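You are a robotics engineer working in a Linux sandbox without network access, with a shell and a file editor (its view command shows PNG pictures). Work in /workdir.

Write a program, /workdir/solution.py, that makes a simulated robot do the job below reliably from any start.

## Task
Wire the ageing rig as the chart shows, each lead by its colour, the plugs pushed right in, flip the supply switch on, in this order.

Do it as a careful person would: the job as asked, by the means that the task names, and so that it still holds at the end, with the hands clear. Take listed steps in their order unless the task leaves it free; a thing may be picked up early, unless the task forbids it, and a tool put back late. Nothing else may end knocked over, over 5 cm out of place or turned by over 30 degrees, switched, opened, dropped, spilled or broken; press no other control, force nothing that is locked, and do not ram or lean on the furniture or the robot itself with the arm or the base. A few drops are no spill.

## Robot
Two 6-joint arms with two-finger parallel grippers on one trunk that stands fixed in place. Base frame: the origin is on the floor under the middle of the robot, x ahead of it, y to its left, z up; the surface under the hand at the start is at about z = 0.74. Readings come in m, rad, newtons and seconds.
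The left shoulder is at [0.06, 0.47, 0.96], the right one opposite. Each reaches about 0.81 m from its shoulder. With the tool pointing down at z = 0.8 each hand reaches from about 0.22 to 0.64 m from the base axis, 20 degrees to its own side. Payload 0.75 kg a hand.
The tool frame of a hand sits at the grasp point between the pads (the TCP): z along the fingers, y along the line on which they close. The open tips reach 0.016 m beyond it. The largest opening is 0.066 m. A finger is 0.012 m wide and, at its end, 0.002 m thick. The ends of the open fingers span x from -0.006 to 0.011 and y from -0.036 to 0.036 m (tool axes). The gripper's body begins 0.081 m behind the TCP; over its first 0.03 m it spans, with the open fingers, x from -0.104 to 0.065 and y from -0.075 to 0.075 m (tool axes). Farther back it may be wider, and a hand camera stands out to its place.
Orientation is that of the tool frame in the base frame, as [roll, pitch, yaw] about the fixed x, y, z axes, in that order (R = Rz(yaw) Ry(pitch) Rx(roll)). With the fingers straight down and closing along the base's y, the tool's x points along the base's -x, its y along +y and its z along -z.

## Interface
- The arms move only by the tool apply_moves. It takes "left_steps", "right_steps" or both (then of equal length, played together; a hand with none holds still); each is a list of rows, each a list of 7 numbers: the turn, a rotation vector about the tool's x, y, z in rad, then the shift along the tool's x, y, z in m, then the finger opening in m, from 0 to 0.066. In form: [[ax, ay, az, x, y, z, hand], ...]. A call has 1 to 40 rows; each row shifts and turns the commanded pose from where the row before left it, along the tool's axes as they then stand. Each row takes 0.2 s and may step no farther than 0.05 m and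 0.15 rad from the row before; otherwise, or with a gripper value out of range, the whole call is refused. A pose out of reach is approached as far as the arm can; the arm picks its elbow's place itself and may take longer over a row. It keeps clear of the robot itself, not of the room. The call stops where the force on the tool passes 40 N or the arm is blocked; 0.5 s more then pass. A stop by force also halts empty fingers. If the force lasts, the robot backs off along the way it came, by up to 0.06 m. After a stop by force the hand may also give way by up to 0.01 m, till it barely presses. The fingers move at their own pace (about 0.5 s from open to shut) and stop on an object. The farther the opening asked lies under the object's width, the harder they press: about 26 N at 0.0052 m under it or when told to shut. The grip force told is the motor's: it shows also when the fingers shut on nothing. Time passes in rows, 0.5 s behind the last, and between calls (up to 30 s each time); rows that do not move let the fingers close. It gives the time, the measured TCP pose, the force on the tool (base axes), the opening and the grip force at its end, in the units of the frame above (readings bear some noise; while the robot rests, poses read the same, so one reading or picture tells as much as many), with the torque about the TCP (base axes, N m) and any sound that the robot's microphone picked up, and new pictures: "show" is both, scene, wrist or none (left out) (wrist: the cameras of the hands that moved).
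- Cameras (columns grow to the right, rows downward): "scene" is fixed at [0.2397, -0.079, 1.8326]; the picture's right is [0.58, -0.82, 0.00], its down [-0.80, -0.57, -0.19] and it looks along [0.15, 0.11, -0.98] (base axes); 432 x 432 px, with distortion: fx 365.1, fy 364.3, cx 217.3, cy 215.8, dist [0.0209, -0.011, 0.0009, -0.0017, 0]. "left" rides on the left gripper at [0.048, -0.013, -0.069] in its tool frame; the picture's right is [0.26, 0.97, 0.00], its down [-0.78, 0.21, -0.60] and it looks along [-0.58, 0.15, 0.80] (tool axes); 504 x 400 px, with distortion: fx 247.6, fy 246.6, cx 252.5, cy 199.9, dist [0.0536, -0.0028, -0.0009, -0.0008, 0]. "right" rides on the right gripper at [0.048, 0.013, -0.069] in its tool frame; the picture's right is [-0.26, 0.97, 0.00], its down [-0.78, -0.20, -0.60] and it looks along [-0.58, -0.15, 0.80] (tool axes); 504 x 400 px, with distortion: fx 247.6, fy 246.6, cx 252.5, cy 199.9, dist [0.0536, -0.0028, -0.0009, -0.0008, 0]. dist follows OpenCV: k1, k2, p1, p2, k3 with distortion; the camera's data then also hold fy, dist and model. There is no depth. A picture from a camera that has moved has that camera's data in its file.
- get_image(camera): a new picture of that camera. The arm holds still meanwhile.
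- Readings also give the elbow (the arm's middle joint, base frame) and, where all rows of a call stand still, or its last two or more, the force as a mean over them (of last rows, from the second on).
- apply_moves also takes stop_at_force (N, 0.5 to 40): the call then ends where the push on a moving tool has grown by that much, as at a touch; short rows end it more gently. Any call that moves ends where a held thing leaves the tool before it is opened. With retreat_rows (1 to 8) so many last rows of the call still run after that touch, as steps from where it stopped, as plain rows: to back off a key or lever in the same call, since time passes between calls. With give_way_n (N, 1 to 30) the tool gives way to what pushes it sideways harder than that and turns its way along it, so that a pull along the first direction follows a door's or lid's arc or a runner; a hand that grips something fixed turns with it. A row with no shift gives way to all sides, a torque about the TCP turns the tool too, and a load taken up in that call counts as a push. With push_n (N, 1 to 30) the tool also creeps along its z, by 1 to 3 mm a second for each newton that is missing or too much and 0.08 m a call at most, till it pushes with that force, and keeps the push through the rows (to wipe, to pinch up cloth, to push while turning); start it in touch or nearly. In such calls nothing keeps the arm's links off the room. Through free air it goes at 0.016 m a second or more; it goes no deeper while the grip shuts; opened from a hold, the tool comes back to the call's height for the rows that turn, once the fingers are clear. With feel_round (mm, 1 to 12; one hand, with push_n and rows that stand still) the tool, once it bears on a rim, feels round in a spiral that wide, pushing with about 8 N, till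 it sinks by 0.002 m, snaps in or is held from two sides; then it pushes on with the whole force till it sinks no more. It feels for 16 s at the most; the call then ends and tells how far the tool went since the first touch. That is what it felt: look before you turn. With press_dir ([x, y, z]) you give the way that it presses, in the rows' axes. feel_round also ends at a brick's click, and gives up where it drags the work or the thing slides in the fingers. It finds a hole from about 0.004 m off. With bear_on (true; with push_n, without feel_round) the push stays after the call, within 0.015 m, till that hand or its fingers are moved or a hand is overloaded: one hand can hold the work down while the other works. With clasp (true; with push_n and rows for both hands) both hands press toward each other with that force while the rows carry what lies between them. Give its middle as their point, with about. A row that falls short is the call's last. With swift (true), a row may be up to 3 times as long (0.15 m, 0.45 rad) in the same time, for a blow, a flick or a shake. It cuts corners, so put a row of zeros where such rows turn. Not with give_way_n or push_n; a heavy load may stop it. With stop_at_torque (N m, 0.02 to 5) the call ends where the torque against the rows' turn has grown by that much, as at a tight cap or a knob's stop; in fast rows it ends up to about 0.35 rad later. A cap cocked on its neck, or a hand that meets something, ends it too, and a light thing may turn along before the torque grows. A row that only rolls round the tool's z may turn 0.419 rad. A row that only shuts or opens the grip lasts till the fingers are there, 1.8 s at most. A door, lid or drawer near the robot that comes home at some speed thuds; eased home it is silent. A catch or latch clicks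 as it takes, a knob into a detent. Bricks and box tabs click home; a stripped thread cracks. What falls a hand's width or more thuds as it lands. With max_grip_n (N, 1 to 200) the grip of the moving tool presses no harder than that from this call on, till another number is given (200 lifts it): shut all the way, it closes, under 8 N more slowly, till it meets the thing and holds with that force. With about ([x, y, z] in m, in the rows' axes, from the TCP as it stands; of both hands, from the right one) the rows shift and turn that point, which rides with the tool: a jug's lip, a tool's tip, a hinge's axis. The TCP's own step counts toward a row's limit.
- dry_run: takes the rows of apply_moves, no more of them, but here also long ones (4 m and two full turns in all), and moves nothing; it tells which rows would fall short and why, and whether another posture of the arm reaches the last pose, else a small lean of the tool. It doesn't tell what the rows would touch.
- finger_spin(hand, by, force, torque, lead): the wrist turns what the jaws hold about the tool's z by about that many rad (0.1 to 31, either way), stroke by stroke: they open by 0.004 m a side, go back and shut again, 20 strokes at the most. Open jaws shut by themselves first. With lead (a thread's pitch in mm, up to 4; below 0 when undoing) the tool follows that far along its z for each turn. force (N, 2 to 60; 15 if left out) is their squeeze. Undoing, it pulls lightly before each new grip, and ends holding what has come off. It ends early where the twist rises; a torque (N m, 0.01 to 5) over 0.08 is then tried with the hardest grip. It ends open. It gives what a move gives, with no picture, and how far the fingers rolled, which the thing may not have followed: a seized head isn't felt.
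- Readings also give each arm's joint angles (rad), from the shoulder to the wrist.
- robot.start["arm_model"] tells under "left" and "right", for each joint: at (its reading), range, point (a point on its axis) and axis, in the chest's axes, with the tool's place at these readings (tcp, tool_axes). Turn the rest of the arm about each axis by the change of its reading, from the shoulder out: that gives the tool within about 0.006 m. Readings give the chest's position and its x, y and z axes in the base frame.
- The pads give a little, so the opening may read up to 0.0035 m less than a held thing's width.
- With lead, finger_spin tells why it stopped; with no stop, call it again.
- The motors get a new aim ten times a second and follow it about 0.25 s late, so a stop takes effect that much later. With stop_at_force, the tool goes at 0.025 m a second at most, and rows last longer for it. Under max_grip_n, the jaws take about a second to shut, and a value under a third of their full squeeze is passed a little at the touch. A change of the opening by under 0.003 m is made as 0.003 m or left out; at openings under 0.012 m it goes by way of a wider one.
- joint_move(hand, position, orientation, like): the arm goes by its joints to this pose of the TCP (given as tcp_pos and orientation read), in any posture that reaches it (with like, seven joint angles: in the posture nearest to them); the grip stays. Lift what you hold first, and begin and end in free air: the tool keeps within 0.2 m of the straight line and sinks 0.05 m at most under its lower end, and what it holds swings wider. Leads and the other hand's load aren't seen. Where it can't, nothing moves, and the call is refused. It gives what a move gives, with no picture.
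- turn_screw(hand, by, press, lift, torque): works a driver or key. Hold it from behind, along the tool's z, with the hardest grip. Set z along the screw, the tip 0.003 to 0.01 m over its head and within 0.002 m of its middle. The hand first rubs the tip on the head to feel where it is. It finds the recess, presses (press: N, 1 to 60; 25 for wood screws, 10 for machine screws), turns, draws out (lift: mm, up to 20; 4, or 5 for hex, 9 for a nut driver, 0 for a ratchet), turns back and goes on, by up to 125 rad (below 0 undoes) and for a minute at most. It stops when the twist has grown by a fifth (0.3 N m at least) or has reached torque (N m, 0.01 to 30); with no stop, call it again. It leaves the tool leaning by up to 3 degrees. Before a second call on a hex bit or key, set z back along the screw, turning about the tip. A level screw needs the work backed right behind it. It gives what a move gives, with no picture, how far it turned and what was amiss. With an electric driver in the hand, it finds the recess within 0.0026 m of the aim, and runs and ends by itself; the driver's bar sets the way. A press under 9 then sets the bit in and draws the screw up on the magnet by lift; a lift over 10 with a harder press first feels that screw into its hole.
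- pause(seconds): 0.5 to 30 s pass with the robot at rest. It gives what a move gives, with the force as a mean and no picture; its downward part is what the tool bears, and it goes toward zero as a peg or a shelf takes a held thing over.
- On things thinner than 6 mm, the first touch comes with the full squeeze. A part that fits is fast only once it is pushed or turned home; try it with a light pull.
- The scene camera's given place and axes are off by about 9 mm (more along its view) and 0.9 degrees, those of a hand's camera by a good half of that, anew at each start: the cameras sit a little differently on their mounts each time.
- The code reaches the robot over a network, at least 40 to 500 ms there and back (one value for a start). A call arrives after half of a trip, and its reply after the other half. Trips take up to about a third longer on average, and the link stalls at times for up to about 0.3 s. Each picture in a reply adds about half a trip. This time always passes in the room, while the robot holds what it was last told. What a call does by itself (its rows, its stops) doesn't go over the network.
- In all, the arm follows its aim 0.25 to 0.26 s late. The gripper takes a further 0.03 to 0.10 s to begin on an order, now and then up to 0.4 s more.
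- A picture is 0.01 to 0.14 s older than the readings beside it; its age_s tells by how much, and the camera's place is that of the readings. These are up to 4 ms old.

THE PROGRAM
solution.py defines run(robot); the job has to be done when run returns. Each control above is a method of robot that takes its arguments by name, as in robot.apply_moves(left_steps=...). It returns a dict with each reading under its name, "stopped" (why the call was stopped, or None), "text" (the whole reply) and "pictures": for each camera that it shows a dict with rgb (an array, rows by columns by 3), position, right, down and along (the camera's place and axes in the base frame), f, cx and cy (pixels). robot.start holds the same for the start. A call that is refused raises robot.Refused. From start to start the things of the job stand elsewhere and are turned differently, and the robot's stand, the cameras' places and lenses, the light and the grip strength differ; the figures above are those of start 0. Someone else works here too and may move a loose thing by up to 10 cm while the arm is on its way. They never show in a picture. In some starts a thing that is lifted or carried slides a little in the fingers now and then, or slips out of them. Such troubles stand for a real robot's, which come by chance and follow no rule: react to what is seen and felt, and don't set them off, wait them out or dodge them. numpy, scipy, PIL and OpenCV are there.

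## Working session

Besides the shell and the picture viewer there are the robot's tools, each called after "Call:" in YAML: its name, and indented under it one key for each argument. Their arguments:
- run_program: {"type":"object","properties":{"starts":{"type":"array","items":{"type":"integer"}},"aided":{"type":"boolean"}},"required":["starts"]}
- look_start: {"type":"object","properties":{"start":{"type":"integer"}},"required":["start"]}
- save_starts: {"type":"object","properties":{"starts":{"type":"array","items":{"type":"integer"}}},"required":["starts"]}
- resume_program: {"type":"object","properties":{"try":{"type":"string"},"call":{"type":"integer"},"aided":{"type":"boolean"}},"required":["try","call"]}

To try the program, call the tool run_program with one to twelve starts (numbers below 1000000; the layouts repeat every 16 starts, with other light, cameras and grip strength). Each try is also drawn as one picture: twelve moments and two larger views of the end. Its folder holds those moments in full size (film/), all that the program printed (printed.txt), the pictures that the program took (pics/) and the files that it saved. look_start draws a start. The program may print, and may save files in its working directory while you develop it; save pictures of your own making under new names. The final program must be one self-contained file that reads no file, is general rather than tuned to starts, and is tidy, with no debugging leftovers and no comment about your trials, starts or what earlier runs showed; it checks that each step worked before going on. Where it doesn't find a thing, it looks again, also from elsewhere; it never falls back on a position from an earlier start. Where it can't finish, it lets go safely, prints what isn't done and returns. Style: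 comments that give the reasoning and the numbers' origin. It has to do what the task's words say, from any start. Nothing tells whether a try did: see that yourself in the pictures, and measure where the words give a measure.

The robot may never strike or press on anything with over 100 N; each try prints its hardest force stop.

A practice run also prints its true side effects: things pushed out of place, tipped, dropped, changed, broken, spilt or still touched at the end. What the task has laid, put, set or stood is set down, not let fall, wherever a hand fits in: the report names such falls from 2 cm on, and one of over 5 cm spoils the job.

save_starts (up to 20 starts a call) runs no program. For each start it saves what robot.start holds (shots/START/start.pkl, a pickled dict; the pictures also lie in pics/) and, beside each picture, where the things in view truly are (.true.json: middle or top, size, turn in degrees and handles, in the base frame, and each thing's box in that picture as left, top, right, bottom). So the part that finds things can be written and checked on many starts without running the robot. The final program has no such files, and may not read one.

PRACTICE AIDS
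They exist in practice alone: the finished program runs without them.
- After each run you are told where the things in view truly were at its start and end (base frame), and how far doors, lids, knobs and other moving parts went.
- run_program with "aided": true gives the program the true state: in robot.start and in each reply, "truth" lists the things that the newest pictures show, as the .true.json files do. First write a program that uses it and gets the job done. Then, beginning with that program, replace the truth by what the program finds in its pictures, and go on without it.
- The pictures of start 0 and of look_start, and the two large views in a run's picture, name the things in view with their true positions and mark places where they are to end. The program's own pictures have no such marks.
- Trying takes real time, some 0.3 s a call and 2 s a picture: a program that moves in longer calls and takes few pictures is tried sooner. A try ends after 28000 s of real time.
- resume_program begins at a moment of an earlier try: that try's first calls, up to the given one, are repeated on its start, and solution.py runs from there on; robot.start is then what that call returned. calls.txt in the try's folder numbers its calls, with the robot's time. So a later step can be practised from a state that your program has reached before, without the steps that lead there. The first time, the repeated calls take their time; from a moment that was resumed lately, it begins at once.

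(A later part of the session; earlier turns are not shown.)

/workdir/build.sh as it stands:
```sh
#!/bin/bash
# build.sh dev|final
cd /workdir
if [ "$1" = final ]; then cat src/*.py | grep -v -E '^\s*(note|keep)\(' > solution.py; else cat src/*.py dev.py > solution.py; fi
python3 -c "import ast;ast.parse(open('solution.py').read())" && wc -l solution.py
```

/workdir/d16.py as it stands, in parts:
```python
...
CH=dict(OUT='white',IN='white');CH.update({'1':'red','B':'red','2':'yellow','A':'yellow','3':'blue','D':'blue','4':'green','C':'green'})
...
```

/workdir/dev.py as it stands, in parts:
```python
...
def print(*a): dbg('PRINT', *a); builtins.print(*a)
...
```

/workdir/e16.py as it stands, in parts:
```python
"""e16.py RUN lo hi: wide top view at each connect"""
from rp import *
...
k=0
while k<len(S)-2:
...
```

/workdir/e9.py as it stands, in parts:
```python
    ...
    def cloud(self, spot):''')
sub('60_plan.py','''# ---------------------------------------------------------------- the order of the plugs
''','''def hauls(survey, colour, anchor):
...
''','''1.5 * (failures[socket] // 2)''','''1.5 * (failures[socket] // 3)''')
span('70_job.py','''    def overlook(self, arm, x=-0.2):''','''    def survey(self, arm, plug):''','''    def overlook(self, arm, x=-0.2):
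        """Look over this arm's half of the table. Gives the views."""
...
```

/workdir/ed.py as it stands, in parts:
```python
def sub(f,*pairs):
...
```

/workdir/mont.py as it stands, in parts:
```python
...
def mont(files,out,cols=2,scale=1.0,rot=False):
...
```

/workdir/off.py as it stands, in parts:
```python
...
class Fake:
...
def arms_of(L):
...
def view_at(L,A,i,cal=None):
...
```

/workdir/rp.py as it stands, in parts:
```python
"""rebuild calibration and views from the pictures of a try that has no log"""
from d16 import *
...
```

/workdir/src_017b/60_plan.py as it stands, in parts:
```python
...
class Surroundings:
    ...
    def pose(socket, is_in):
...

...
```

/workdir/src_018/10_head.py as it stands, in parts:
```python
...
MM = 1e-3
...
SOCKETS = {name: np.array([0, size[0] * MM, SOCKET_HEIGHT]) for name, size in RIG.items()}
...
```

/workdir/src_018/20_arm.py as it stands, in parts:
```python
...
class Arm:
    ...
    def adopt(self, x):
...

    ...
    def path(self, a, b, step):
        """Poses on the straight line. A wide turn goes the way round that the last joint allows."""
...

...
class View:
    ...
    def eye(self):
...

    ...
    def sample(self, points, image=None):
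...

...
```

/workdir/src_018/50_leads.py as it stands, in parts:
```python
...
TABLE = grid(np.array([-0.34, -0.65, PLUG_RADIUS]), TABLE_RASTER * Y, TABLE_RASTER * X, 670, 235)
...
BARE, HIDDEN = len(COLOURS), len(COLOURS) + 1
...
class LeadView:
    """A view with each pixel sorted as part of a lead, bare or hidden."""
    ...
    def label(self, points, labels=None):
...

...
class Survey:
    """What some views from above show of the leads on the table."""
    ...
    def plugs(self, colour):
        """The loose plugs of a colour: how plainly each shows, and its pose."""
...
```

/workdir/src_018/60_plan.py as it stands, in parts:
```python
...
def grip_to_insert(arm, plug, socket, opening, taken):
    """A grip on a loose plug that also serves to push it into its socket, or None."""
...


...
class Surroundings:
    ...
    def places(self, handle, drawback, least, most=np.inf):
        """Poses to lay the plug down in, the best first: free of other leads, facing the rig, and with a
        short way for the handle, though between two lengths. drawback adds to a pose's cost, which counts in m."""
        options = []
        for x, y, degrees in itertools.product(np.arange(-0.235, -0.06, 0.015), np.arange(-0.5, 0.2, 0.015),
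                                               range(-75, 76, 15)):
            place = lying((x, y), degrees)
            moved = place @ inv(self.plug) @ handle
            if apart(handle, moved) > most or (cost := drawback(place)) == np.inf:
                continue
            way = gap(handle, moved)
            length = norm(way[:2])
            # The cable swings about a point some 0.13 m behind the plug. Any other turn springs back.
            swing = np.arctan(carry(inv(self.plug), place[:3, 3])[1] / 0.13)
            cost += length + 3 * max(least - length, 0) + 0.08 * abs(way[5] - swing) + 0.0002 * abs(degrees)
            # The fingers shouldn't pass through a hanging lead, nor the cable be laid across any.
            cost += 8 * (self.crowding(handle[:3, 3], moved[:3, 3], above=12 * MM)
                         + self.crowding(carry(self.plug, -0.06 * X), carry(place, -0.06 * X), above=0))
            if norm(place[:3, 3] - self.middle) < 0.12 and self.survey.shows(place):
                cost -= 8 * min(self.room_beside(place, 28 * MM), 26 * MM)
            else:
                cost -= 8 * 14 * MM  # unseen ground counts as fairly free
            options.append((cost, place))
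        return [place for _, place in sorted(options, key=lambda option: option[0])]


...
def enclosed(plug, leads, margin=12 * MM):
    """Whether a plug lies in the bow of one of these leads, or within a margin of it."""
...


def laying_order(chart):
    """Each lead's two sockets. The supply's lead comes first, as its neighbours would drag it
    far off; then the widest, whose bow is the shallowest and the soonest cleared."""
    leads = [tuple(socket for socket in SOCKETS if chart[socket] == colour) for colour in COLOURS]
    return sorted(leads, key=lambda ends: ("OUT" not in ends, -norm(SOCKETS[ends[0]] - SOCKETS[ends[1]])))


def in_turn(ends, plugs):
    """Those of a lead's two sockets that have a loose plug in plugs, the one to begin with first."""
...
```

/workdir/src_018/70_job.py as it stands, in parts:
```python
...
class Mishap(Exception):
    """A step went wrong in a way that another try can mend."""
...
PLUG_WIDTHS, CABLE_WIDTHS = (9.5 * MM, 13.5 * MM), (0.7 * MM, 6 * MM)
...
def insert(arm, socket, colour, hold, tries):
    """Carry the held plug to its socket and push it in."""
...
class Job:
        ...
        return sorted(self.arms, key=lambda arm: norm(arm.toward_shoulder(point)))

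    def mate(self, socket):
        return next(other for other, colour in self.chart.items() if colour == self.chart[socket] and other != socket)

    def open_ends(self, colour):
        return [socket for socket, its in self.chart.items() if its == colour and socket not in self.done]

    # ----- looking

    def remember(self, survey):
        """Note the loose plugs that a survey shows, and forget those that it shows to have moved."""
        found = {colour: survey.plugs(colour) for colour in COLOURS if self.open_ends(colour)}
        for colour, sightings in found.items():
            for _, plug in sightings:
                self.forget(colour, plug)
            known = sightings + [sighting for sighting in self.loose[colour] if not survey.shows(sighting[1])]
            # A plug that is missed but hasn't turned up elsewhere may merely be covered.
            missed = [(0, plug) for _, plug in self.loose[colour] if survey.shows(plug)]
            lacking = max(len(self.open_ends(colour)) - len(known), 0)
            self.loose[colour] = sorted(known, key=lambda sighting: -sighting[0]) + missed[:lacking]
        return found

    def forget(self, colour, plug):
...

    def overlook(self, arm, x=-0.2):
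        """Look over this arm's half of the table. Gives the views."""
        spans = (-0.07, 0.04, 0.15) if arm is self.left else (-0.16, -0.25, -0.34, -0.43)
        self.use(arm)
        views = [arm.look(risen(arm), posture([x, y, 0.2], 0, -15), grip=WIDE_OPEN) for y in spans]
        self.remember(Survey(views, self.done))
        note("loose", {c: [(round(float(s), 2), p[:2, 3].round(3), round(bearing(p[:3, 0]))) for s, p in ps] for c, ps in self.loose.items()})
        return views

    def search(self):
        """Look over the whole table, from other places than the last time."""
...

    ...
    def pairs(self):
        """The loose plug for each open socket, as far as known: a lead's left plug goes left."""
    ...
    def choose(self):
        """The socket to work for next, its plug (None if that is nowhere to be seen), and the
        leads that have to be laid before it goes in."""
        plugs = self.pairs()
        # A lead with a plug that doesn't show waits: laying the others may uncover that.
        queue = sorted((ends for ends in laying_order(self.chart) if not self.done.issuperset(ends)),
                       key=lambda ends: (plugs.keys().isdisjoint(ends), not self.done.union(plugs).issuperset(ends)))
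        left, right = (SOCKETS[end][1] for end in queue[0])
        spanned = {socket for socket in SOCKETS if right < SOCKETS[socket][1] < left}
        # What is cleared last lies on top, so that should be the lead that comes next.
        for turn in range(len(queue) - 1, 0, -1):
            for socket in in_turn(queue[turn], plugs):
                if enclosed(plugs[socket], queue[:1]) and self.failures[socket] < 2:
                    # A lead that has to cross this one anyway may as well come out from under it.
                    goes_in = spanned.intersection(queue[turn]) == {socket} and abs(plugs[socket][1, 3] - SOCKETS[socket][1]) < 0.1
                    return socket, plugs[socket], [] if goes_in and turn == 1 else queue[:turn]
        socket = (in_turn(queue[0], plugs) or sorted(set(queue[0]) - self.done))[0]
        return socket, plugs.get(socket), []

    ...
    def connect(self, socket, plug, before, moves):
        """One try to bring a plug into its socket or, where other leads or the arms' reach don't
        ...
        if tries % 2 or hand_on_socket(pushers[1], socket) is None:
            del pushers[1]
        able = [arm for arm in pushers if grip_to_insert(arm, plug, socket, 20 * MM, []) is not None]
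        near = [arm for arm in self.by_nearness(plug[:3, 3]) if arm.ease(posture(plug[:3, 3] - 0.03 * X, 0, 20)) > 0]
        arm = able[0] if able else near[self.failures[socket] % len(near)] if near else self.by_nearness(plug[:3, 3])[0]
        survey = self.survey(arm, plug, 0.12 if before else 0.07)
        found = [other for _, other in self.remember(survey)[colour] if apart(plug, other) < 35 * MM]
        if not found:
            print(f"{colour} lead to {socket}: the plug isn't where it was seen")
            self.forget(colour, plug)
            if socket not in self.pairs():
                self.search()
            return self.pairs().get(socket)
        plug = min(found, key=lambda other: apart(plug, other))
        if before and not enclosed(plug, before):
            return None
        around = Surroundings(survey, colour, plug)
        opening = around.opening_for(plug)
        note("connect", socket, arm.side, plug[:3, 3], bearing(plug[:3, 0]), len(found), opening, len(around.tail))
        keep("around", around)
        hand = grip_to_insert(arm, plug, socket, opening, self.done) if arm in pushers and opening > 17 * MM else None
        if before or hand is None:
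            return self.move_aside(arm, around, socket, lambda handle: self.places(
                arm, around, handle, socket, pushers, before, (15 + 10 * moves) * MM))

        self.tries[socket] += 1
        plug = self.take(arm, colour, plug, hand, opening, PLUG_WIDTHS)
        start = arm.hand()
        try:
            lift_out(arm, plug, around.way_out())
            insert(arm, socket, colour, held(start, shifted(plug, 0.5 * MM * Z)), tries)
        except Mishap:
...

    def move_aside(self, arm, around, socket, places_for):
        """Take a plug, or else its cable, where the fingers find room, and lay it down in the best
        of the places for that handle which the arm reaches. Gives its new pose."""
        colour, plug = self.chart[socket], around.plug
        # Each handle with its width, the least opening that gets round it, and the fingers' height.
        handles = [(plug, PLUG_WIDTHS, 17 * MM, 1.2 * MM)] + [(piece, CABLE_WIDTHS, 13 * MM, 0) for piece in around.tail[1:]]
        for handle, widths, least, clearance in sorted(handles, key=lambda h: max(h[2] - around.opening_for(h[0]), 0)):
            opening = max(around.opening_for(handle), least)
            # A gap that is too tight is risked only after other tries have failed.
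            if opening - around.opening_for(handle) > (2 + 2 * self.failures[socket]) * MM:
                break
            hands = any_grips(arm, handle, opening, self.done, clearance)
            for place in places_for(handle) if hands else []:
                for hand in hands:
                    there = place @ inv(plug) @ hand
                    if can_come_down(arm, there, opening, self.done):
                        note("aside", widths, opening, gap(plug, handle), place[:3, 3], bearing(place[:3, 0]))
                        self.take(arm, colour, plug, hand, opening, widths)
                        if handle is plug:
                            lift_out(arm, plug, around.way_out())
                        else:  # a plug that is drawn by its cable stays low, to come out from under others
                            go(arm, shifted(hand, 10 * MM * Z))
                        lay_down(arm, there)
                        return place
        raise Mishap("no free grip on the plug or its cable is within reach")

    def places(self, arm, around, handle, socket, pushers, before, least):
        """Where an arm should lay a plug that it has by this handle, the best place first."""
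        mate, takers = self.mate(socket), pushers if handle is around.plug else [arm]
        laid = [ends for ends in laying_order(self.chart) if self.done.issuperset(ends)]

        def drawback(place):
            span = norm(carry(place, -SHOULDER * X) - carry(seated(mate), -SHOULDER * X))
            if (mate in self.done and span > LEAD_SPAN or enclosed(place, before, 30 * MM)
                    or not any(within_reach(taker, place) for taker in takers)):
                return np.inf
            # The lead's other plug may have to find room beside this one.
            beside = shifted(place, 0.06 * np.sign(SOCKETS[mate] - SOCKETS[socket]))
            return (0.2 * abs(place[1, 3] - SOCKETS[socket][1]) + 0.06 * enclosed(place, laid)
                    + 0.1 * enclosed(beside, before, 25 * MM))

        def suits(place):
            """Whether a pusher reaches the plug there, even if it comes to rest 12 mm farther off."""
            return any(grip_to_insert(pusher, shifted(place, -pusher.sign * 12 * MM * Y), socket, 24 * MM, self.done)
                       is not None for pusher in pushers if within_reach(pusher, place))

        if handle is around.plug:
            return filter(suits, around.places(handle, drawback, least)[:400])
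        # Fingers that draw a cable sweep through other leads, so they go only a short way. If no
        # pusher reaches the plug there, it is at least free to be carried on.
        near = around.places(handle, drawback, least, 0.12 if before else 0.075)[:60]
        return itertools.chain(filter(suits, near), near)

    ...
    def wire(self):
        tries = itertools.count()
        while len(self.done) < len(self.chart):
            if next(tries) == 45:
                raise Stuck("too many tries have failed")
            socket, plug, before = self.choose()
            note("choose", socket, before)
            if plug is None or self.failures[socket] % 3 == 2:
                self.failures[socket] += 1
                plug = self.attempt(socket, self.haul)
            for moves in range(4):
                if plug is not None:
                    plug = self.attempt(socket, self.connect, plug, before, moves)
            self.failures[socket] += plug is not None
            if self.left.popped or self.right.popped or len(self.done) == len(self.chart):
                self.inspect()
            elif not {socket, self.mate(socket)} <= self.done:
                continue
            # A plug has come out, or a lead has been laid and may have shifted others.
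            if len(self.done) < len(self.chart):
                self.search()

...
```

```bash
cd /workdir && cat > e21.py <<'E'
"""e21.py RUN..: table map at each search"""
from rp import *
import warnings;warnings.simplefilter('ignore')
ims=[]
for spec in sys.argv[1:]:
    run,lo,hi=(spec.split(':')+[0,9999])[:3] if ':' not in spec else spec.split(':')
    L=log(run);A=arms_of(L);I=[i for i,e in enumerate(L) if e['tag'].startswith('overlook') and e['pictures'] and int(lo)<=i<=int(hi)]
    G=[[]]
    for i in I:
        if G[-1] and (i-G[-1][-1]>(3 if i>40 else 20) or len(G[-1])==7): G.append([])
        G[-1].append(i)
    for g in G:
        st=[];ws=[]
        for i in g:
            v=view_at(L,A,i);T=TABLE+.002*Z;im=v.sample(T);w=-norm((T-v.eye[:3,3])[...,:2],axis=2);w[LeadView(v).label(T)==HIDDEN]=-9;st.append(im);ws.append(w)
        k=np.argmax(ws,axis=0);im=np.take_along_axis(np.array(st),k[None,...,None],0)[0];im[np.max(ws,axis=0)==-9]=0
        im=np.ascontiguousarray(bgr(im)[::-1,::-1][:,60:-50]);cv2.putText(im,f"{run[9:]} {g[-1]}",(5,225),0,.6,(255,0,255),2);ims.append(im)
mont(ims,'v/a.png',3,1.1)
E
python e21.py 018_start122:0:430 018_start121:0:330; grep -n 'stops so far' runs/018_start94/out.txt | head -3 | cut -c1-200; python - <<'E'
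import pickle
for run in ('018_start94','018_start122'):
    L=pickle.load(open(f'/workdir/runs/{run}/log.pkl','rb'))
    for i,e in enumerate(L):
        if e.get('stopped'): print(run,i,e['tag'],e['side'],e['stopped'][:60],[ (j,L[j]['tag'],L[j][e['side']+'_ft_force'],'snap' in L[j]['text']) for j in range(i-3,i+2)])
E
```

```text
116:247   !! 490.8 stopped in row 3 (right hand): the force on the tool passed its limit at 40 N (the readings are from after the stop); the commanded pose is now the measured one ['heard: snap', 'sto
134:280   !! 553.9 None ['heard: snap', 'stops so far: 1, the hardest at 40 N']
151:306   !! 605.3 None ['heard: snap', 'stops so far: 1, the hardest at 40 N']
018_start94 247 push<insert right stopped in row 3 (right hand): the force on the tool passed  [(244, 'push<insert', [-17.2, -15.7, 4.7], False), (245, 'push<insert', [-11.2, -7.3, 4.0], False), (246, 'push<insert', [-20.5, -12.2, 4.6], False), (247, 'push<insert', [-3.9, -3.6, 3.2], True), (248, 'push<insert', [-3.0, -2.0, 0.7], False)]
018_start122 607 push<press_home right stopped in row 3 (right hand): the force on the tool passed  [(604, 'push<press_home', [-17.3, -8.4, -1.0], False), (605, 'push<press_home', [-12.5, 3.2, -1.0], False), (606, 'push<press_home', [-33.0, -15.4, -0.6], False), (607, 'push<press_home', [7.4, 9.3, 2.6], False), (608, 'push<press_home', [8.0, 8.9, 2.2], False)]
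```

View /workdir/v/a.png

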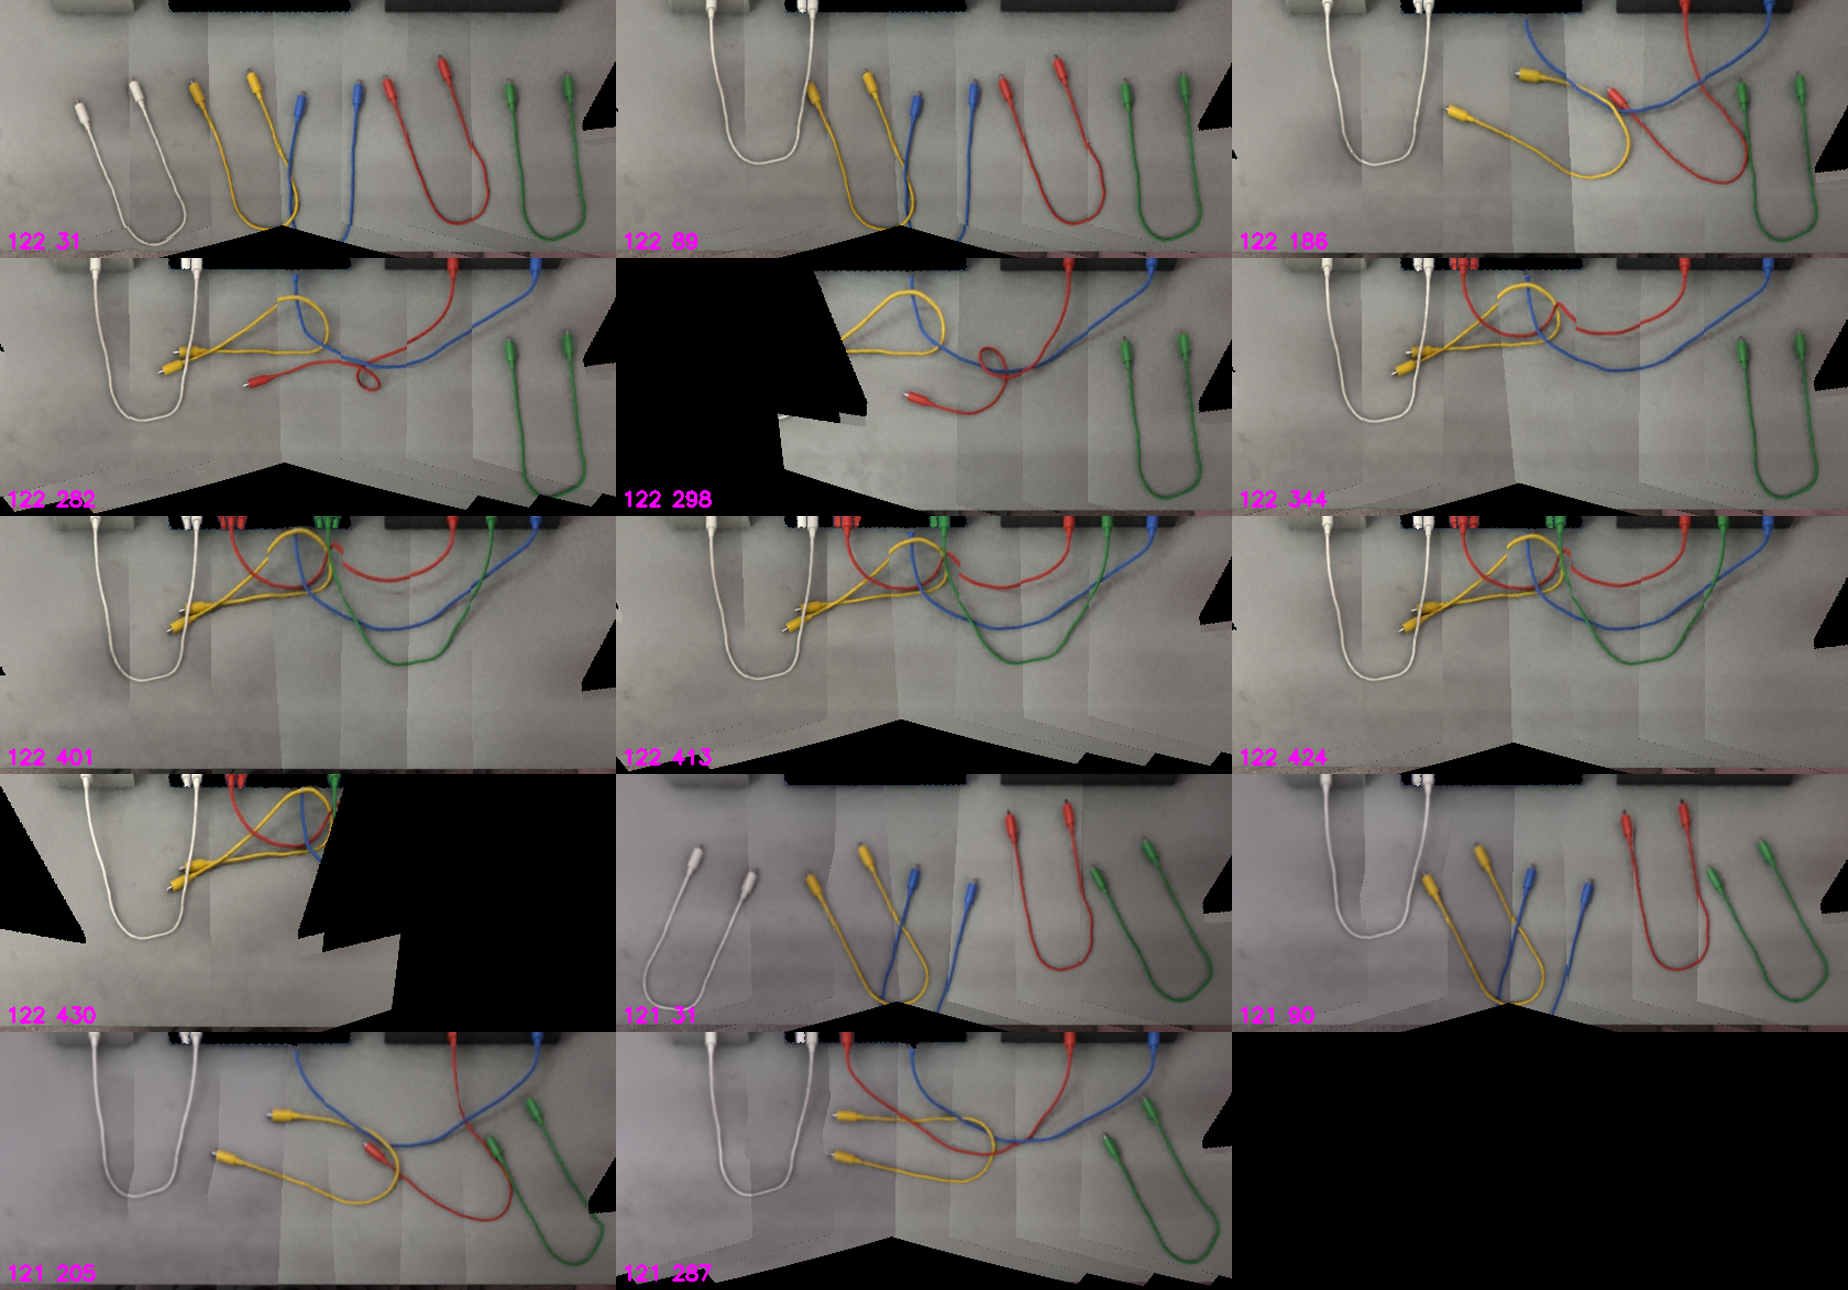

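```bash
cd /workdir && awk '$1>=396 && $1<=508' runs/018_start122/out.txt | grep -E 'loose' | cut -c1-200 | sed 's/array//g' | head -8; for r in 95 118; do grep -E 'connect 4|aside|PRINT|take' runs/018_start$r/out.txt | awk '$1>=262 && $1<=372' | cut -c1-170; done; python e16.py 018_start118 265 345; cp v/a.png v/b.png;  python e16.py 018_start95 295 375; python -c "
import cv2,numpy as np
cv2.imwrite('/workdir/v/a.png',np.vstack([cv2.imread('/workdir/v/b.png'),cv2.imread('/workdir/v/a.png')]))"
```

```text
397 t776 loose {'red': [(1.12, ([-0.116, -0.251]), 26)], 'yellow': [(1.24, ([-0.137,  0.027]), 115), (1.06, ([-0.115,  0.005]), 91)], 'green': [], 'blue': [], 'white': []}
401 t785 loose {'red': [(1.12, ([-0.116, -0.251]), 26)], 'yellow': [(1.16, ([-0.135,  0.018]), 118), (0.98, ([-0.113, -0.008]), 97), (0.96, ([-0.102, -0.047]), -68), (0.92, ([
409 t806 loose {'red': [(1.12, ([-0.116, -0.251]), 26)], 'yellow': [(1.05, ([-0.134,  0.019]), 116)], 'green': [], 'blue': [], 'white': []}
413 t815 loose {'red': [(1.12, ([-0.116, -0.251]), 26)], 'yellow': [(1.28, ([-0.135,  0.018]), 117), (0.96, ([-0.112, -0.019]), -94)], 'green': [], 'blue': [], 'white': []}
419 t830 loose {'red': [(1.12, ([-0.116, -0.251]), 26)], 'yellow': [(1.22, ([-0.135,  0.019]), 116), (0.96, ([-0.112, -0.019]), -95)], 'green': [], 'blue': [], 'white': []}
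424 t842 loose {'red': [(1.12, ([-0.116, -0.251]), 26)], 'yellow': [(1.22, ([-0.135,  0.019]), 116), (0.96, ([-0.112, -0.019]), -95)], 'green': [], 'blue': [], 'white': []}
431 t859 loose {'red': [(1.12, ([-0.116, -0.251]), 26)], 'yellow': [(1.16, ([-0.135,  0.018]), 117), (0.99, ([-0.102, -0.046]), -68)], 'green': [], 'blue': [], 'white': []}
436 t870 loose {'red': [(1.12, ([-0.116, -0.251]), 26)], 'yellow': [(1.16, ([-0.135,  0.018]), 117), (0.99, ([-0.102, -0.046]), -68)], 'green': [], 'blue': [], 'white': []}
279 t513 take 0.5645 [ 0.2  0.2  0.   0.   0.  -3.9]
303 t549 connect 4 right [-0.141 -0.309  0.007] -86.3939 1 -0.0006 12
303 t549 aside (0.0007, 0.006) 0.024 [-0.   0.1 -0.   0.   0.   1. ] [-0.1   -0.275  0.007] -60.0
304 t553 take 0.042 [-0.8  3.3  0.   0.   0.  -7.4]
318 PRINT green lead to 4: the plug isn't where it was seen
321 t580 connect 4 right [-0.141 -0.307  0.007] -90.9199 1 -0.0027 15
321 t580 aside (0.0007, 0.006) 0.024 [-0.   0.1 -0.   0.   0.   1.3] [-0.085 -0.275  0.007] -30.0
322 t583 take 0.2615 [ 0.8 -0.2  0.   0.   0.   4.7]
336 PRINT green lead to 4: the plug isn't where it was seen
339 t612 connect 4 right [-0.14  -0.327  0.007] -95.3041 1 0.0117 15
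339 t612 aside (0.0007, 0.006) 0.024 [-0.   0.1 -0.   0.   0.   1.6] [-0.16  -0.335  0.007] -75.0
340 t615 take 0.5711 [  1.2  -0.1   0.    0.    0.  -31.6]
354 PRINT green lead to 4: the plug isn't where it was seen
357 t642 connect 4 right [-0.124 -0.289  0.007] -21.0685 1 -0.0032 10
357 t642 aside (0.0007, 0.006) 0.0149 [-0.032  0.014 -0.001  0.     0.    -0.081] [-0.19  -0.29   0.007] -30.0
358 t646 take 0.3193 [0.9 0.1 0.  0.  0.  1.1]
372 t666 connect 4 right [-0.178 -0.289  0.007] -25.0498 1 0.024 17
273 t464 connect 4 right [-0.114 -0.399  0.007] -79.7935 1 0.0153 18
273 t464 aside (0.0007, 0.006) 0.024 [-0.024  0.12   0.     0.     0.     0.097] [-0.07  -0.395  0.007] -60.0
274 t469 take 0.5197 [-0.5  0.1  0.   0.   0.  12.8]
287 PRINT green lead to 4: the plug isn't where it was seen
290 t494 connect 4 right [-0.12  -0.406  0.007] -88.9066 1 0.0133 18
290 t494 aside (0.0007, 0.006) 0.0161 [-0.001  0.059  0.003  0.     0.    -0.008] [-0.07  -0.395  0.007] -60.0
291 t499 take 0.5232 [ 0.  -0.8  0.   0.   0.  32.9]
304 PRINT green lead to 4: the plug isn't where it was seen
307 t525 connect 4 right [-0.112 -0.41   0.007] -92.6923 1 0.0136 19
307 t525 aside (0.0007, 0.006) 0.014 [0.001 0.055 0.008 0.    0.    0.113] [-0.07  -0.395  0.007] -60.0
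308 t530 take 0.4535 [-0.3 -1.1  0.   0.   0.  57.9]
322 PRINT green lead to 4: the plug isn't where it was seen
325 t557 connect 4 right [-0.108 -0.411  0.007] -91.702 1 0.0148 19
325 t557 aside (0.0007, 0.006) 0.0133 [-0.     0.054  0.008  0.     0.     0.058] [-0.115 -0.44   0.007] -75.0
326 t563 take 0.4681 [-0.8 -2.1  0.   0.   0.  49.2]
340 t583 connect 4 right [-0.118 -0.438  0.007] -86.3862 1 0.024 19
341 t588 take 0.5797 [-0.1 -0.1  0.   0.   0.  12.9]
364 PRINT green lead to C: the plug isn't where it was seen
368 t632 take 0.5631 [ 0.1 -0.1  0.   0.   0.  -2.7]
```

View /workdir/v/a.png

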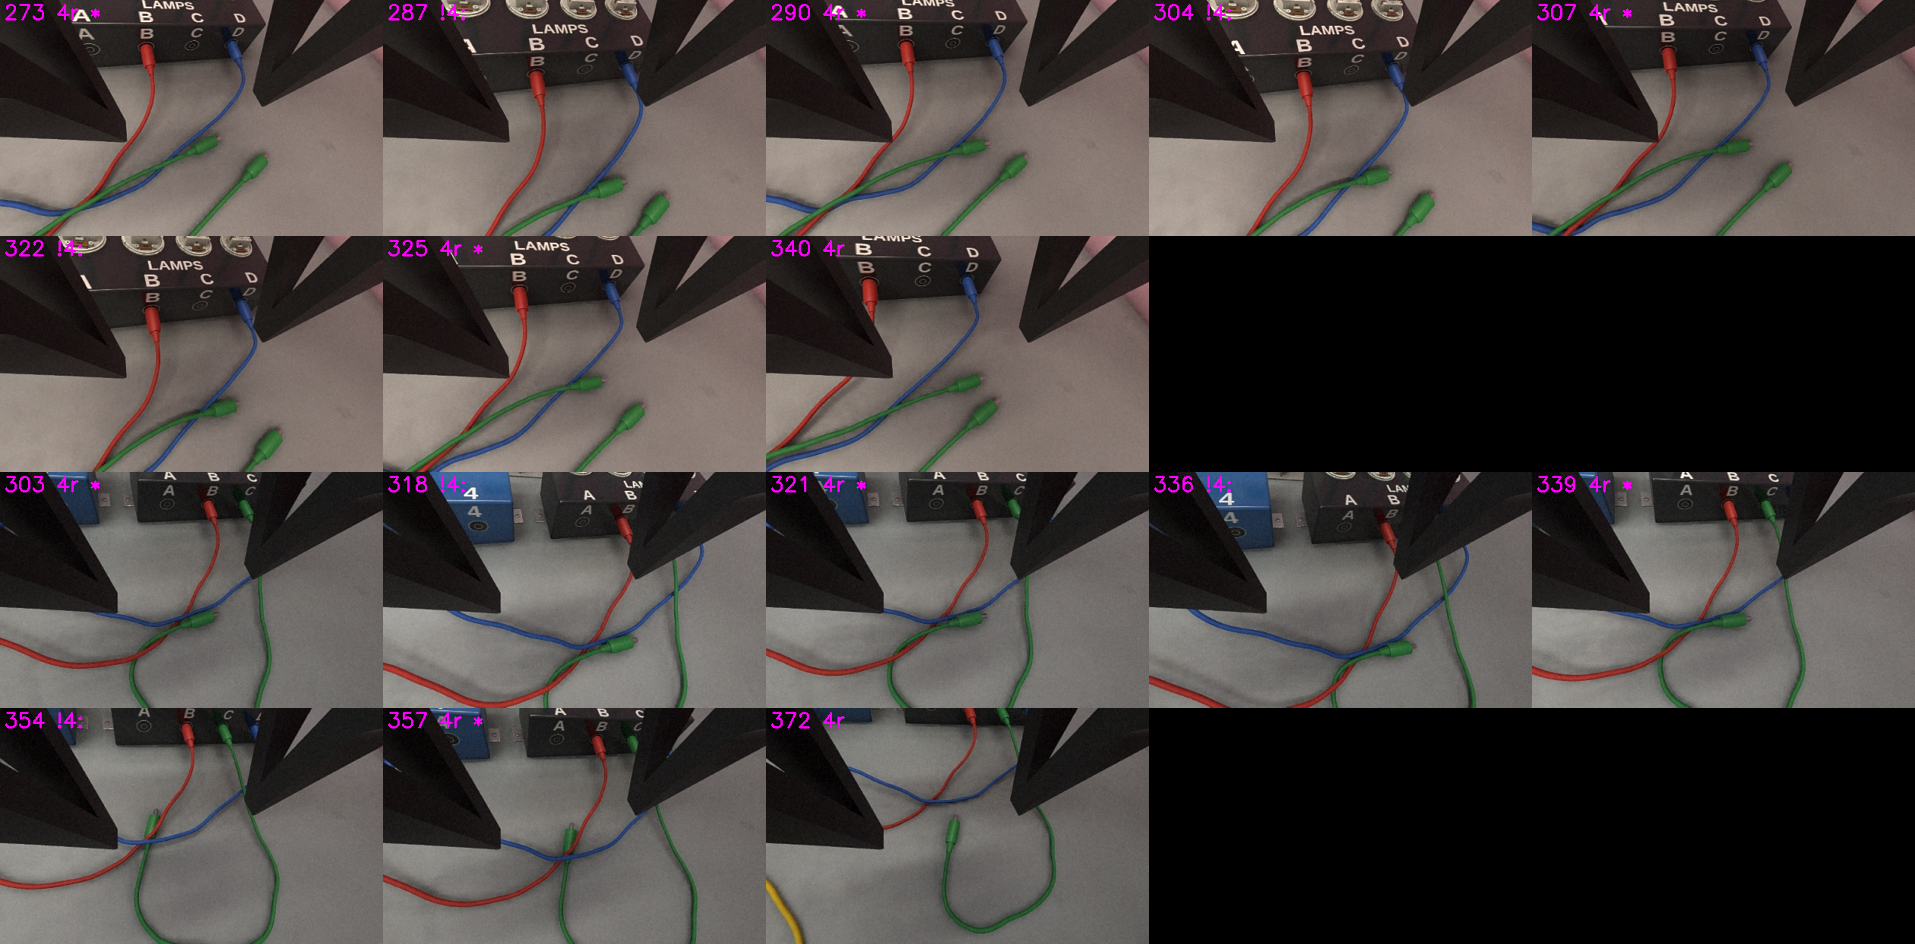

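```bash
cd /workdir && cat > e22.py <<'E'
import glob,re,numpy as np
num=lambda s:[float(x) for x in re.findall(r'-?\d+\.?\d*',s)]
rows=[]
for f in sorted(glob.glob('runs/01[5-9]*/out.txt')+glob.glob('runs/02*/out.txt')):
    ev=[l for l in open(f) if ' connect ' in l or ' aside ' in l or 'PRINT' in l]
    for k,l in enumerate(ev):
        if ' aside (0.0007' in l:
            c=ev[k-1].split();s=c[3];a=num(ev[k-1].split('[',1)[1]);b=num(l.split(')',1)[1])
            nxt=[m for m in ev[k+1:k+4] if ' connect '+s+' ' in m][:1]
            if not nxt or 'PRINT' in ev[k+1] and "isn't where" not in ev[k+1]: continue
            n=num(nxt[0].split('[',1)[1]);h=np.radians(a[3]);R=np.array([[np.cos(h),np.sin(h)],[-np.sin(h),np.cos(h)]])
            want=R@(np.array(b[7:9])-a[:2])*1e3;got=R@(np.array(n[:2])-a[:2])*1e3
            rows.append((np.hypot(*b[1:3])*1e3,*want,b[10]-a[3],*got,n[3]-a[3],n[5]*1e3,f[5:-8],c[0]))
for r in sorted(rows): print("d%4.0f want %4.0f %4.0f %4.0f  got %4.0f %4.0f %4.0f open %3.0f %s %s"%r)
E
python e22.py; python e16.py 018_start122 186 320
```

```text
d  33 want  -27  -51  -20  got  -28  -47  -10 open  24 017_start86 159
d  33 want  -20  -33  -33  got  -51  -60  -67 open  24 018_start104 324
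d  33 want  -34    3    1  got  -33    3    2 open  24 015_start74 35
d  33 want  -26   14    0  got  -27   12    2 open  24 017_start80 215
d  34 want   43   -6  -13  got   24   -6   24 open  20 016_start73 114
d  34 want  239  -38  -29  got  226  -46   -1 open  -0 016_start73 98
d  34 want  -18   37   22  got  -12   48   32 open  24 018_start121 241
d  34 want  -30  -27  -23  got  -19  -19   -6 open  24 017_start90 248
d  34 want  -15  -26  -18  got  -14  -24  -12 open  24 017_start90 155
d  35 want  -74   24    9  got  -72   33   32 open  24 018_start104 131
d  35 want  -37   21    7  got  -50   44   61 open  24 018_start82 323
d  35 want  -61  -25   -9  got  -50  -19   -4 open  24 018_start95 357
d  35 want  -54    2    5  got  -35   15   12 open  24 018_start93 166
d  35 want  -49   11   11  got  -35   13  -11 open   3 018_start121 226
d  36 want   -9   45   20  got    1   12   -0 open  24 017_start89 209
d  36 want  -23   19    8  got  -16   -7  -12 open   1 017_start89 194
d  36 want    0  -34  -11  got    0  -33  -12 open  15 017_start86 239
d  37 want  -13   23    9  got  -10   18    6 open  24 017_start106 481
d  37 want    6   39   29  got   11   28   10 open  15 017_start86 224
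d  39 want  -17  -44  -31  got  -18  -40  -20 open  24 017_start78 395
d  40 want  -18   36   16  got  -18   34   14 open  24 018_start87 236
d  41 want  -20   93   35  got  -13   83   35 open  24 017_start78 528
d  41 want  -39  -60  -26  got  -37  -29   -6 open  24 017_start106 265
d  46 want  -82   -9   46  got  -90   -7   53 open  24 017_start80 494
d  48 want  -44   45   21  got  -35   20   -2 open   1 017_start89 180
d  48 want  -14  -39  -14  got  -61   24   56 open  18 017_start88 190
d  54 want   29   -6   17  got   27   -9    5 open  24 018_start118 325
d  55 want  -17   41   33  got    1    4    1 open  15 018_start118 307
d  59 want  -70  -21  -56  got  -46   -1  -28 open  24 018_start122 508
d  59 want  -10   50   29  got    4    8   -4 open  14 018_start118 290
d  60 want  -14   31   20  got  -11   26   15 open  24 017_start88 260
d  61 want  -63  -34  -19  got  -58  -30  -20 open  24 017_start105 308
d  62 want  -16  -20   -3  got  -16   -8    4 open  24 017_start77 261
d  65 want   -3   27    1  got   -9   38   23 open  24 018_start96 423
d  68 want    3   39   13  got    2   34   13 open  24 018_start122 232
d  72 want  -15   87   40  got  -22   72   35 open  24 017_start89 352
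d  78 want   -0   39   21  got    1   36   22 open  24 017_start102 134
d  85 want  -26  -36  -15  got  -21  -20  -11 open  10 017_start77 247
d 100 want  -33   55   61  got   20    1   -4 open  12 018_start95 321
d 100 want  -31   43   26  got   -2    0   -5 open  -3 018_start95 303
d 100 want   10  -19   20  got  -39   12   74 open  -3 018_start95 339
d 122 want    4   44   20  got    6   -7   -9 open  13 018_start118 273
```

View /workdir/v/a.png

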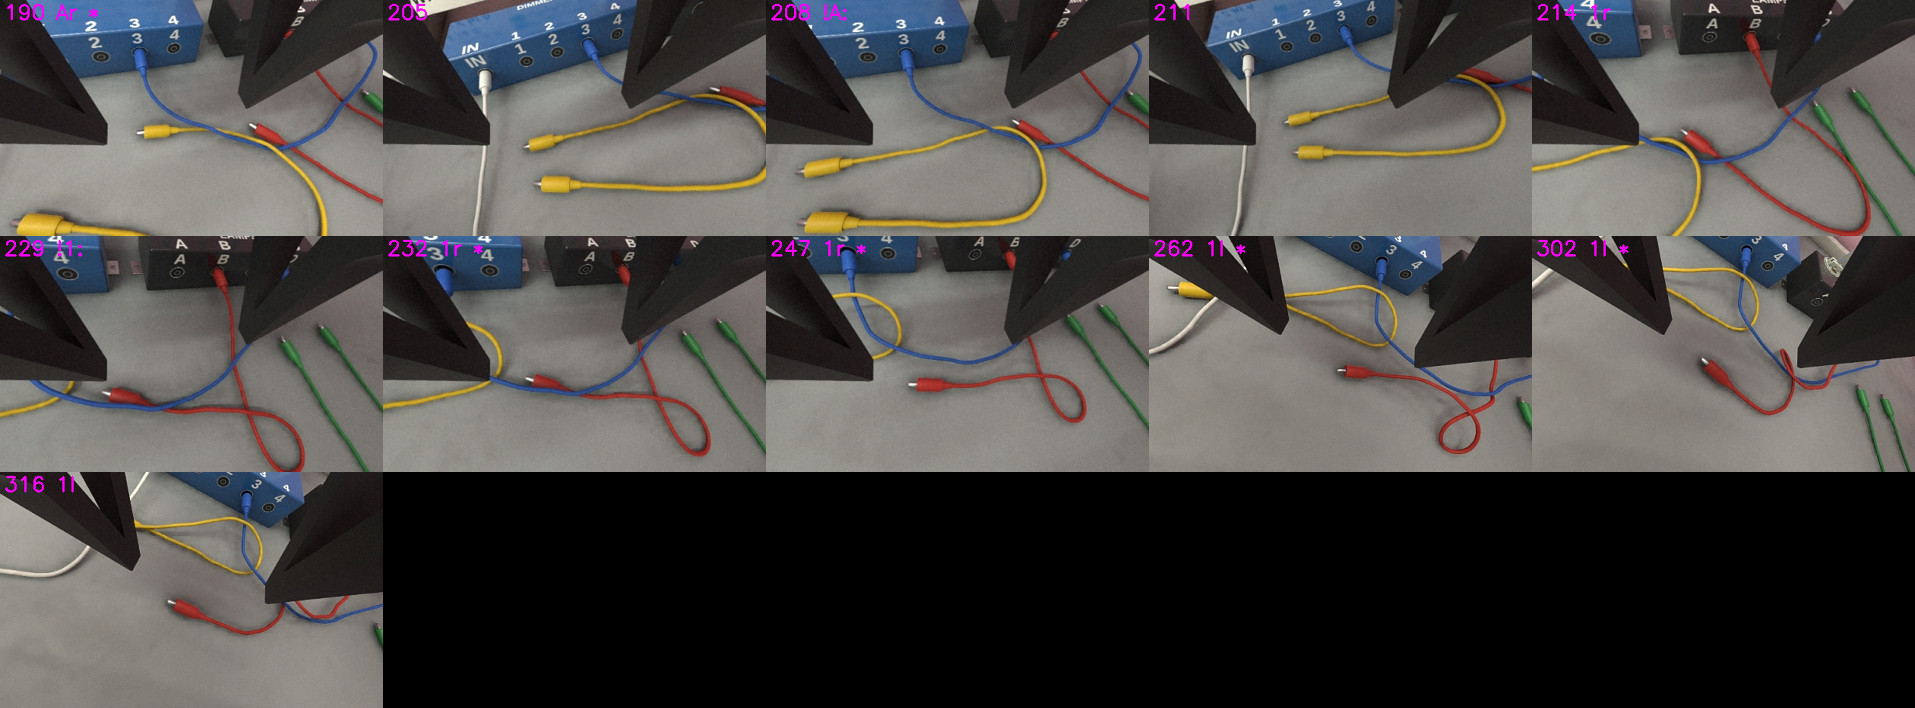

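```bash
cd /workdir && cat > /tmp/p.py <<'E'
import sys;sys.path.insert(0,'/workdir')
from ed import *
sub('60_plan.py','''            # The fingers shouldn't pass through''','''            # A plug follows its cable lengthwise; sideways it does so the less the longer the cable is.
            cost += abs(np.cross((self.plug - handle)[:3, 3], (place - self.plug)[:3, 3])[2]) / 0.05
            # The fingers shouldn't pass through''',
'''def laying_order(chart):''','''def spans(ends, socket):
    return SOCKETS[ends[1]][1] < SOCKETS[socket][1] < SOCKETS[ends[0]][1]


def laying_order(chart):''',
'''"""Each lead's two sockets. The supply's''','''"""Each lead's left and right socket. The supply's''',
'''lead comes first, as its neighbours would drag it
    far off; then the widest''','''lead comes first, as its neighbours
    would drag it far off; then the widest''')
sub('70_job.py','''        left, right = (SOCKETS[end][1] for end in queue[0])
        spanned = {socket for socket in SOCKETS if right < SOCKETS[socket][1] < left}
''','',
'''                    goes_in = spanned.intersection(queue[turn]) == {socket} and abs(plugs[socket][1, 3] - SOCKETS[socket][1]) < 0.1
                    return socket, plugs[socket], [] if goes_in and turn == 1 else queue[:turn]
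        socket = (in_turn(queue[0], plugs) or sorted(set(queue[0]) - self.done))[0]
''','''                    crosses = spans(queue[0], socket) and not spans(queue[0], self.mate(socket))
                    goes_in = crosses and turn == 1 and abs(plugs[socket][1, 3] - SOCKETS[socket][1]) < 0.1
                    return socket, plugs[socket], [] if goes_in else queue[:turn]
        ends = in_turn(queue[0], plugs) or sorted(set(queue[0]) - self.done)
        socket = min(ends, key=lambda end: self.failures[end] // 3)
''',
'''    # ----- looking
''','''    def laid(self):
        return [ends for ends in laying_order(self.chart) if self.done.issuperset(ends)]

    # ----- looking
''',
'''            print(f"{colour} lead to {socket}: the plug isn't where it was seen")
            self.forget(colour, plug)
            if socket not in self.pairs():
                self.search()
            return self.pairs().get(socket)
''','''            self.forget(colour, plug)
            if socket in self.pairs():
                return self.pairs()[socket]
            self.search()
            raise Mishap("the plug isn't where it was seen")
''',
'''        hand = grip_to_insert(arm, plug, socket, opening, self.done) if arm in pushers and opening > 17 * MM else None
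        if before or hand is None:
            return self.move_aside(arm, around, socket, lambda handle: self.places(
''','''        handles = [plug] + around.tail[1:]
        # A plug that has got into a bow which it must leave goes back out by its cable, the way it came.
        traps = [ends for ends in self.laid() if enclosed(plug, [ends], 0) and not spans(ends, socket)]
        outside = [piece for piece in around.tail[1:] if not enclosed(piece, traps)]
        if traps and outside and self.failures[socket] < 2:
            handles, before = outside, before + traps
        hand = grip_to_insert(arm, plug, socket, opening, self.done) if arm in pushers and opening > 17 * MM else None
        if before or hand is None:
            return self.move_aside(arm, around, socket, handles, lambda handle: self.places(
''',
'''    def move_aside(self, arm, around, socket, places_for):
        """Take a plug, or else its cable, where the fingers find room, and lay it down in the best
        of the places for that handle which the arm reaches. Gives its new pose."""
''','''    def move_aside(self, arm, around, socket, handles, places_for):
        """Take a plug by the first of these handles where the fingers find room, and lay it down
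        in the best of the places for that handle which the arm reaches. Gives its new pose."""
''',
'''        handles = [(plug, PLUG_WIDTHS, 17 * MM, 1.2 * MM)] + [(piece, CABLE_WIDTHS, 13 * MM, 0) for piece in around.tail[1:]]
''','''        handles = [(plug, PLUG_WIDTHS, 17 * MM, 1.2 * MM) if handle is plug else (handle, CABLE_WIDTHS, 13 * MM, 0)
                   for handle in handles]
''',
'''        laid = [ends for ends in laying_order(self.chart) if self.done.issuperset(ends)]

        def drawback''','''        laid = self.laid()

        def drawback''',
'0.06 * enclosed(place, laid)','0.1 * enclosed(place, laid)',
'''            if plug is None or self.failures[socket] % 3 == 2:
''','''            if plug is None or max(self.failures[socket] - self.tries[socket], 0) % 3 == 2:
''')
E
python /tmp/p.py && cat > e23.py <<'E'
"""e23.py RUN:idx:socket:done,... replay connect() on a logged survey"""
from rp import *
class Stop(Exception): pass
for spec in sys.argv[1:]:
    run,i,s,done=spec.split(':');i=int(i);L=log(run);job=Job(Fake(dict(L[0])));job.chart=CH;job.done=set(done.split(','))
    A=dict(left=job.left,right=job.right)
    for a in job.arms: c=L[i]['cal'][a.side];a.origin=c[0];a.adopt(c[1])
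    sv=Survey([view_at(L,A,k) for k in(i-2,i-1,i)],job.done);job.survey=lambda *a:sv
    def take(*a): print('take',a[-1]);raise Stop
    job.take=take;t=time.time()
    try: job.connect(s,L[i]['around']['plug'],[],0)
    except (Stop,Mishap) as e: print(spec,repr(e),round(time.time()-t,1))
E
W=OUT,IN,3,D,B; python e23.py 018_start122:214:1:$W 018_start118:273:4:$W,1 018_start118:290:4:$W,1 018_start95:303:4:$W,1,C 018_start95:321:4:$W,1,C 018_start121:226:1:$W 018_start87:236:1:$W 018_start104:324:2:$W,1,4,C,A
```

```text
connect 1 right [-0.1166 -0.2603  0.0065] 43.34013148378309 1 0.01978014225981065 15
aside (0.0007, 0.006) 0.024 [-0.0469 -0.0445 -0.0025  0.      0.      0.0327] [-0.19   -0.275   0.0065] 59.99999999999999
take (0.0007, 0.006)
018_start122:214:1:OUT,IN,3,D,B Stop() 1.3
connect 4 right [-0.1144 -0.3988  0.0065] -79.79352819138221 1 0.015288426602485864 18
aside (0.0007, 0.006) 0.024 [-0.0236  0.1205  0.0002  0.      0.      0.0967] [-0.13   -0.41    0.0065] -75.0
take (0.0007, 0.006)
018_start118:273:4:OUT,IN,3,D,B,1 Stop() 0.8
connect 4 right [-0.12   -0.4064  0.0065] -88.90662960897023 1 0.013294325276684896 18
aside (0.0007, 0.006) 0.016126140596006092 [-0.0015  0.059   0.0035  0.      0.     -0.0085] [-0.115  -0.455   0.0065] -75.0
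take (0.0007, 0.006)
018_start118:290:4:OUT,IN,3,D,B,1 Stop() 1.0
connect 4 right [-0.1407 -0.309   0.0065] -86.39388620428277 1 -0.0005676408081416963 12
aside (0.0007, 0.006) 0.024 [-0.034   0.0755 -0.0045  0.      0.      1.0464] [-0.16   -0.32    0.0065] -75.0
take (0.0007, 0.006)
018_start95:303:4:OUT,IN,3,D,B,1,C Stop() 0.8
connect 4 right [-0.1412 -0.3066  0.0065] -90.91990677955657 1 -0.002743382372946186 15
aside (0.0007, 0.006) 0.024 [-0.034   0.083  -0.0045  0.      0.      1.338 ] [-0.175  -0.275   0.0065] -75.0
take (0.0007, 0.006)
018_start95:321:4:OUT,IN,3,D,B,1,C Stop() 0.8
connect 1 right [-0.1503 -0.2449  0.0065] 49.159209542606774 1 -0.004589718754391163 16
aside (0.0007, 0.006) 0.024 [-0.0235 -0.0265 -0.0025  0.      0.     -0.0369] [-0.19   -0.275   0.0065] 59.99999999999999
take (0.0007, 0.006)
018_start121:226:1:OUT,IN,3,D,B Stop() 1.3
connect 1 right [-0.1224 -0.2427  0.0065] 44.17722419706928 1 -0.0015657086690800638 18
aside (0.0007, 0.006) 0.024 [-0.0381 -0.037   0.0015  0.      0.      0.0118] [-0.175  -0.245   0.0065] 59.99999999999999
take (0.0007, 0.006)
018_start87:236:1:OUT,IN,3,D,B Stop() 1.3
connect 2 left [-0.0972 -0.016   0.0065] 3.2442719451132174 1 0.008185961323873572 12
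aside (0.0007, 0.006) 0.024 [-0.0333 -0.001   0.0015  0.      0.     -0.0525] [-0.115  -0.05    0.0065] -29.999999999999996
take (0.0007, 0.006)
018_start104:324:2:OUT,IN,3,D,B,1,4,C,A Stop() 0.8
```

```bash
cd /workdir && python e18.py | cut -c1-200 | head -4 && ./build.sh dev && cp -r src src_019
```

```text
0 [A -73,38,-9>-145,-80,-30] [2 -66,109,-9>-130,-20,-60] IN OUT [4 -83,-408,3>-145,-410,0] B [1 -90,-242,15>-175,-230,30] D 3 1 4 C A 2
1 [2 -60,-8,-21>-130,-20,-30] OUT IN [4 -128,-402,6>-145,-410,0] B [1 -134,-278,0>-175,-245,15] 3 D [A -89,-83,-21>-130,-65,-15] 1 4 C A 2
2 [2 -75,21,-28>-190,-50,-75] IN OUT [C -129,-381,-8>-175,-395,-15] [4 -118,-302,-8>-190,-290,0] B [1 -47,-172,30>-145,-140,75] 3 D 1 C 4 A 2
3 [2 -87,41,-14>-220,25,-30] OUT IN [4 -142,-373,20>-160,-395,15] [1 -54,-162,-5>-160,-155,0] [B -60,-242,-5>-175,-260,-15] 3 D 1 B 4 C A 2
1635 solution.py
```

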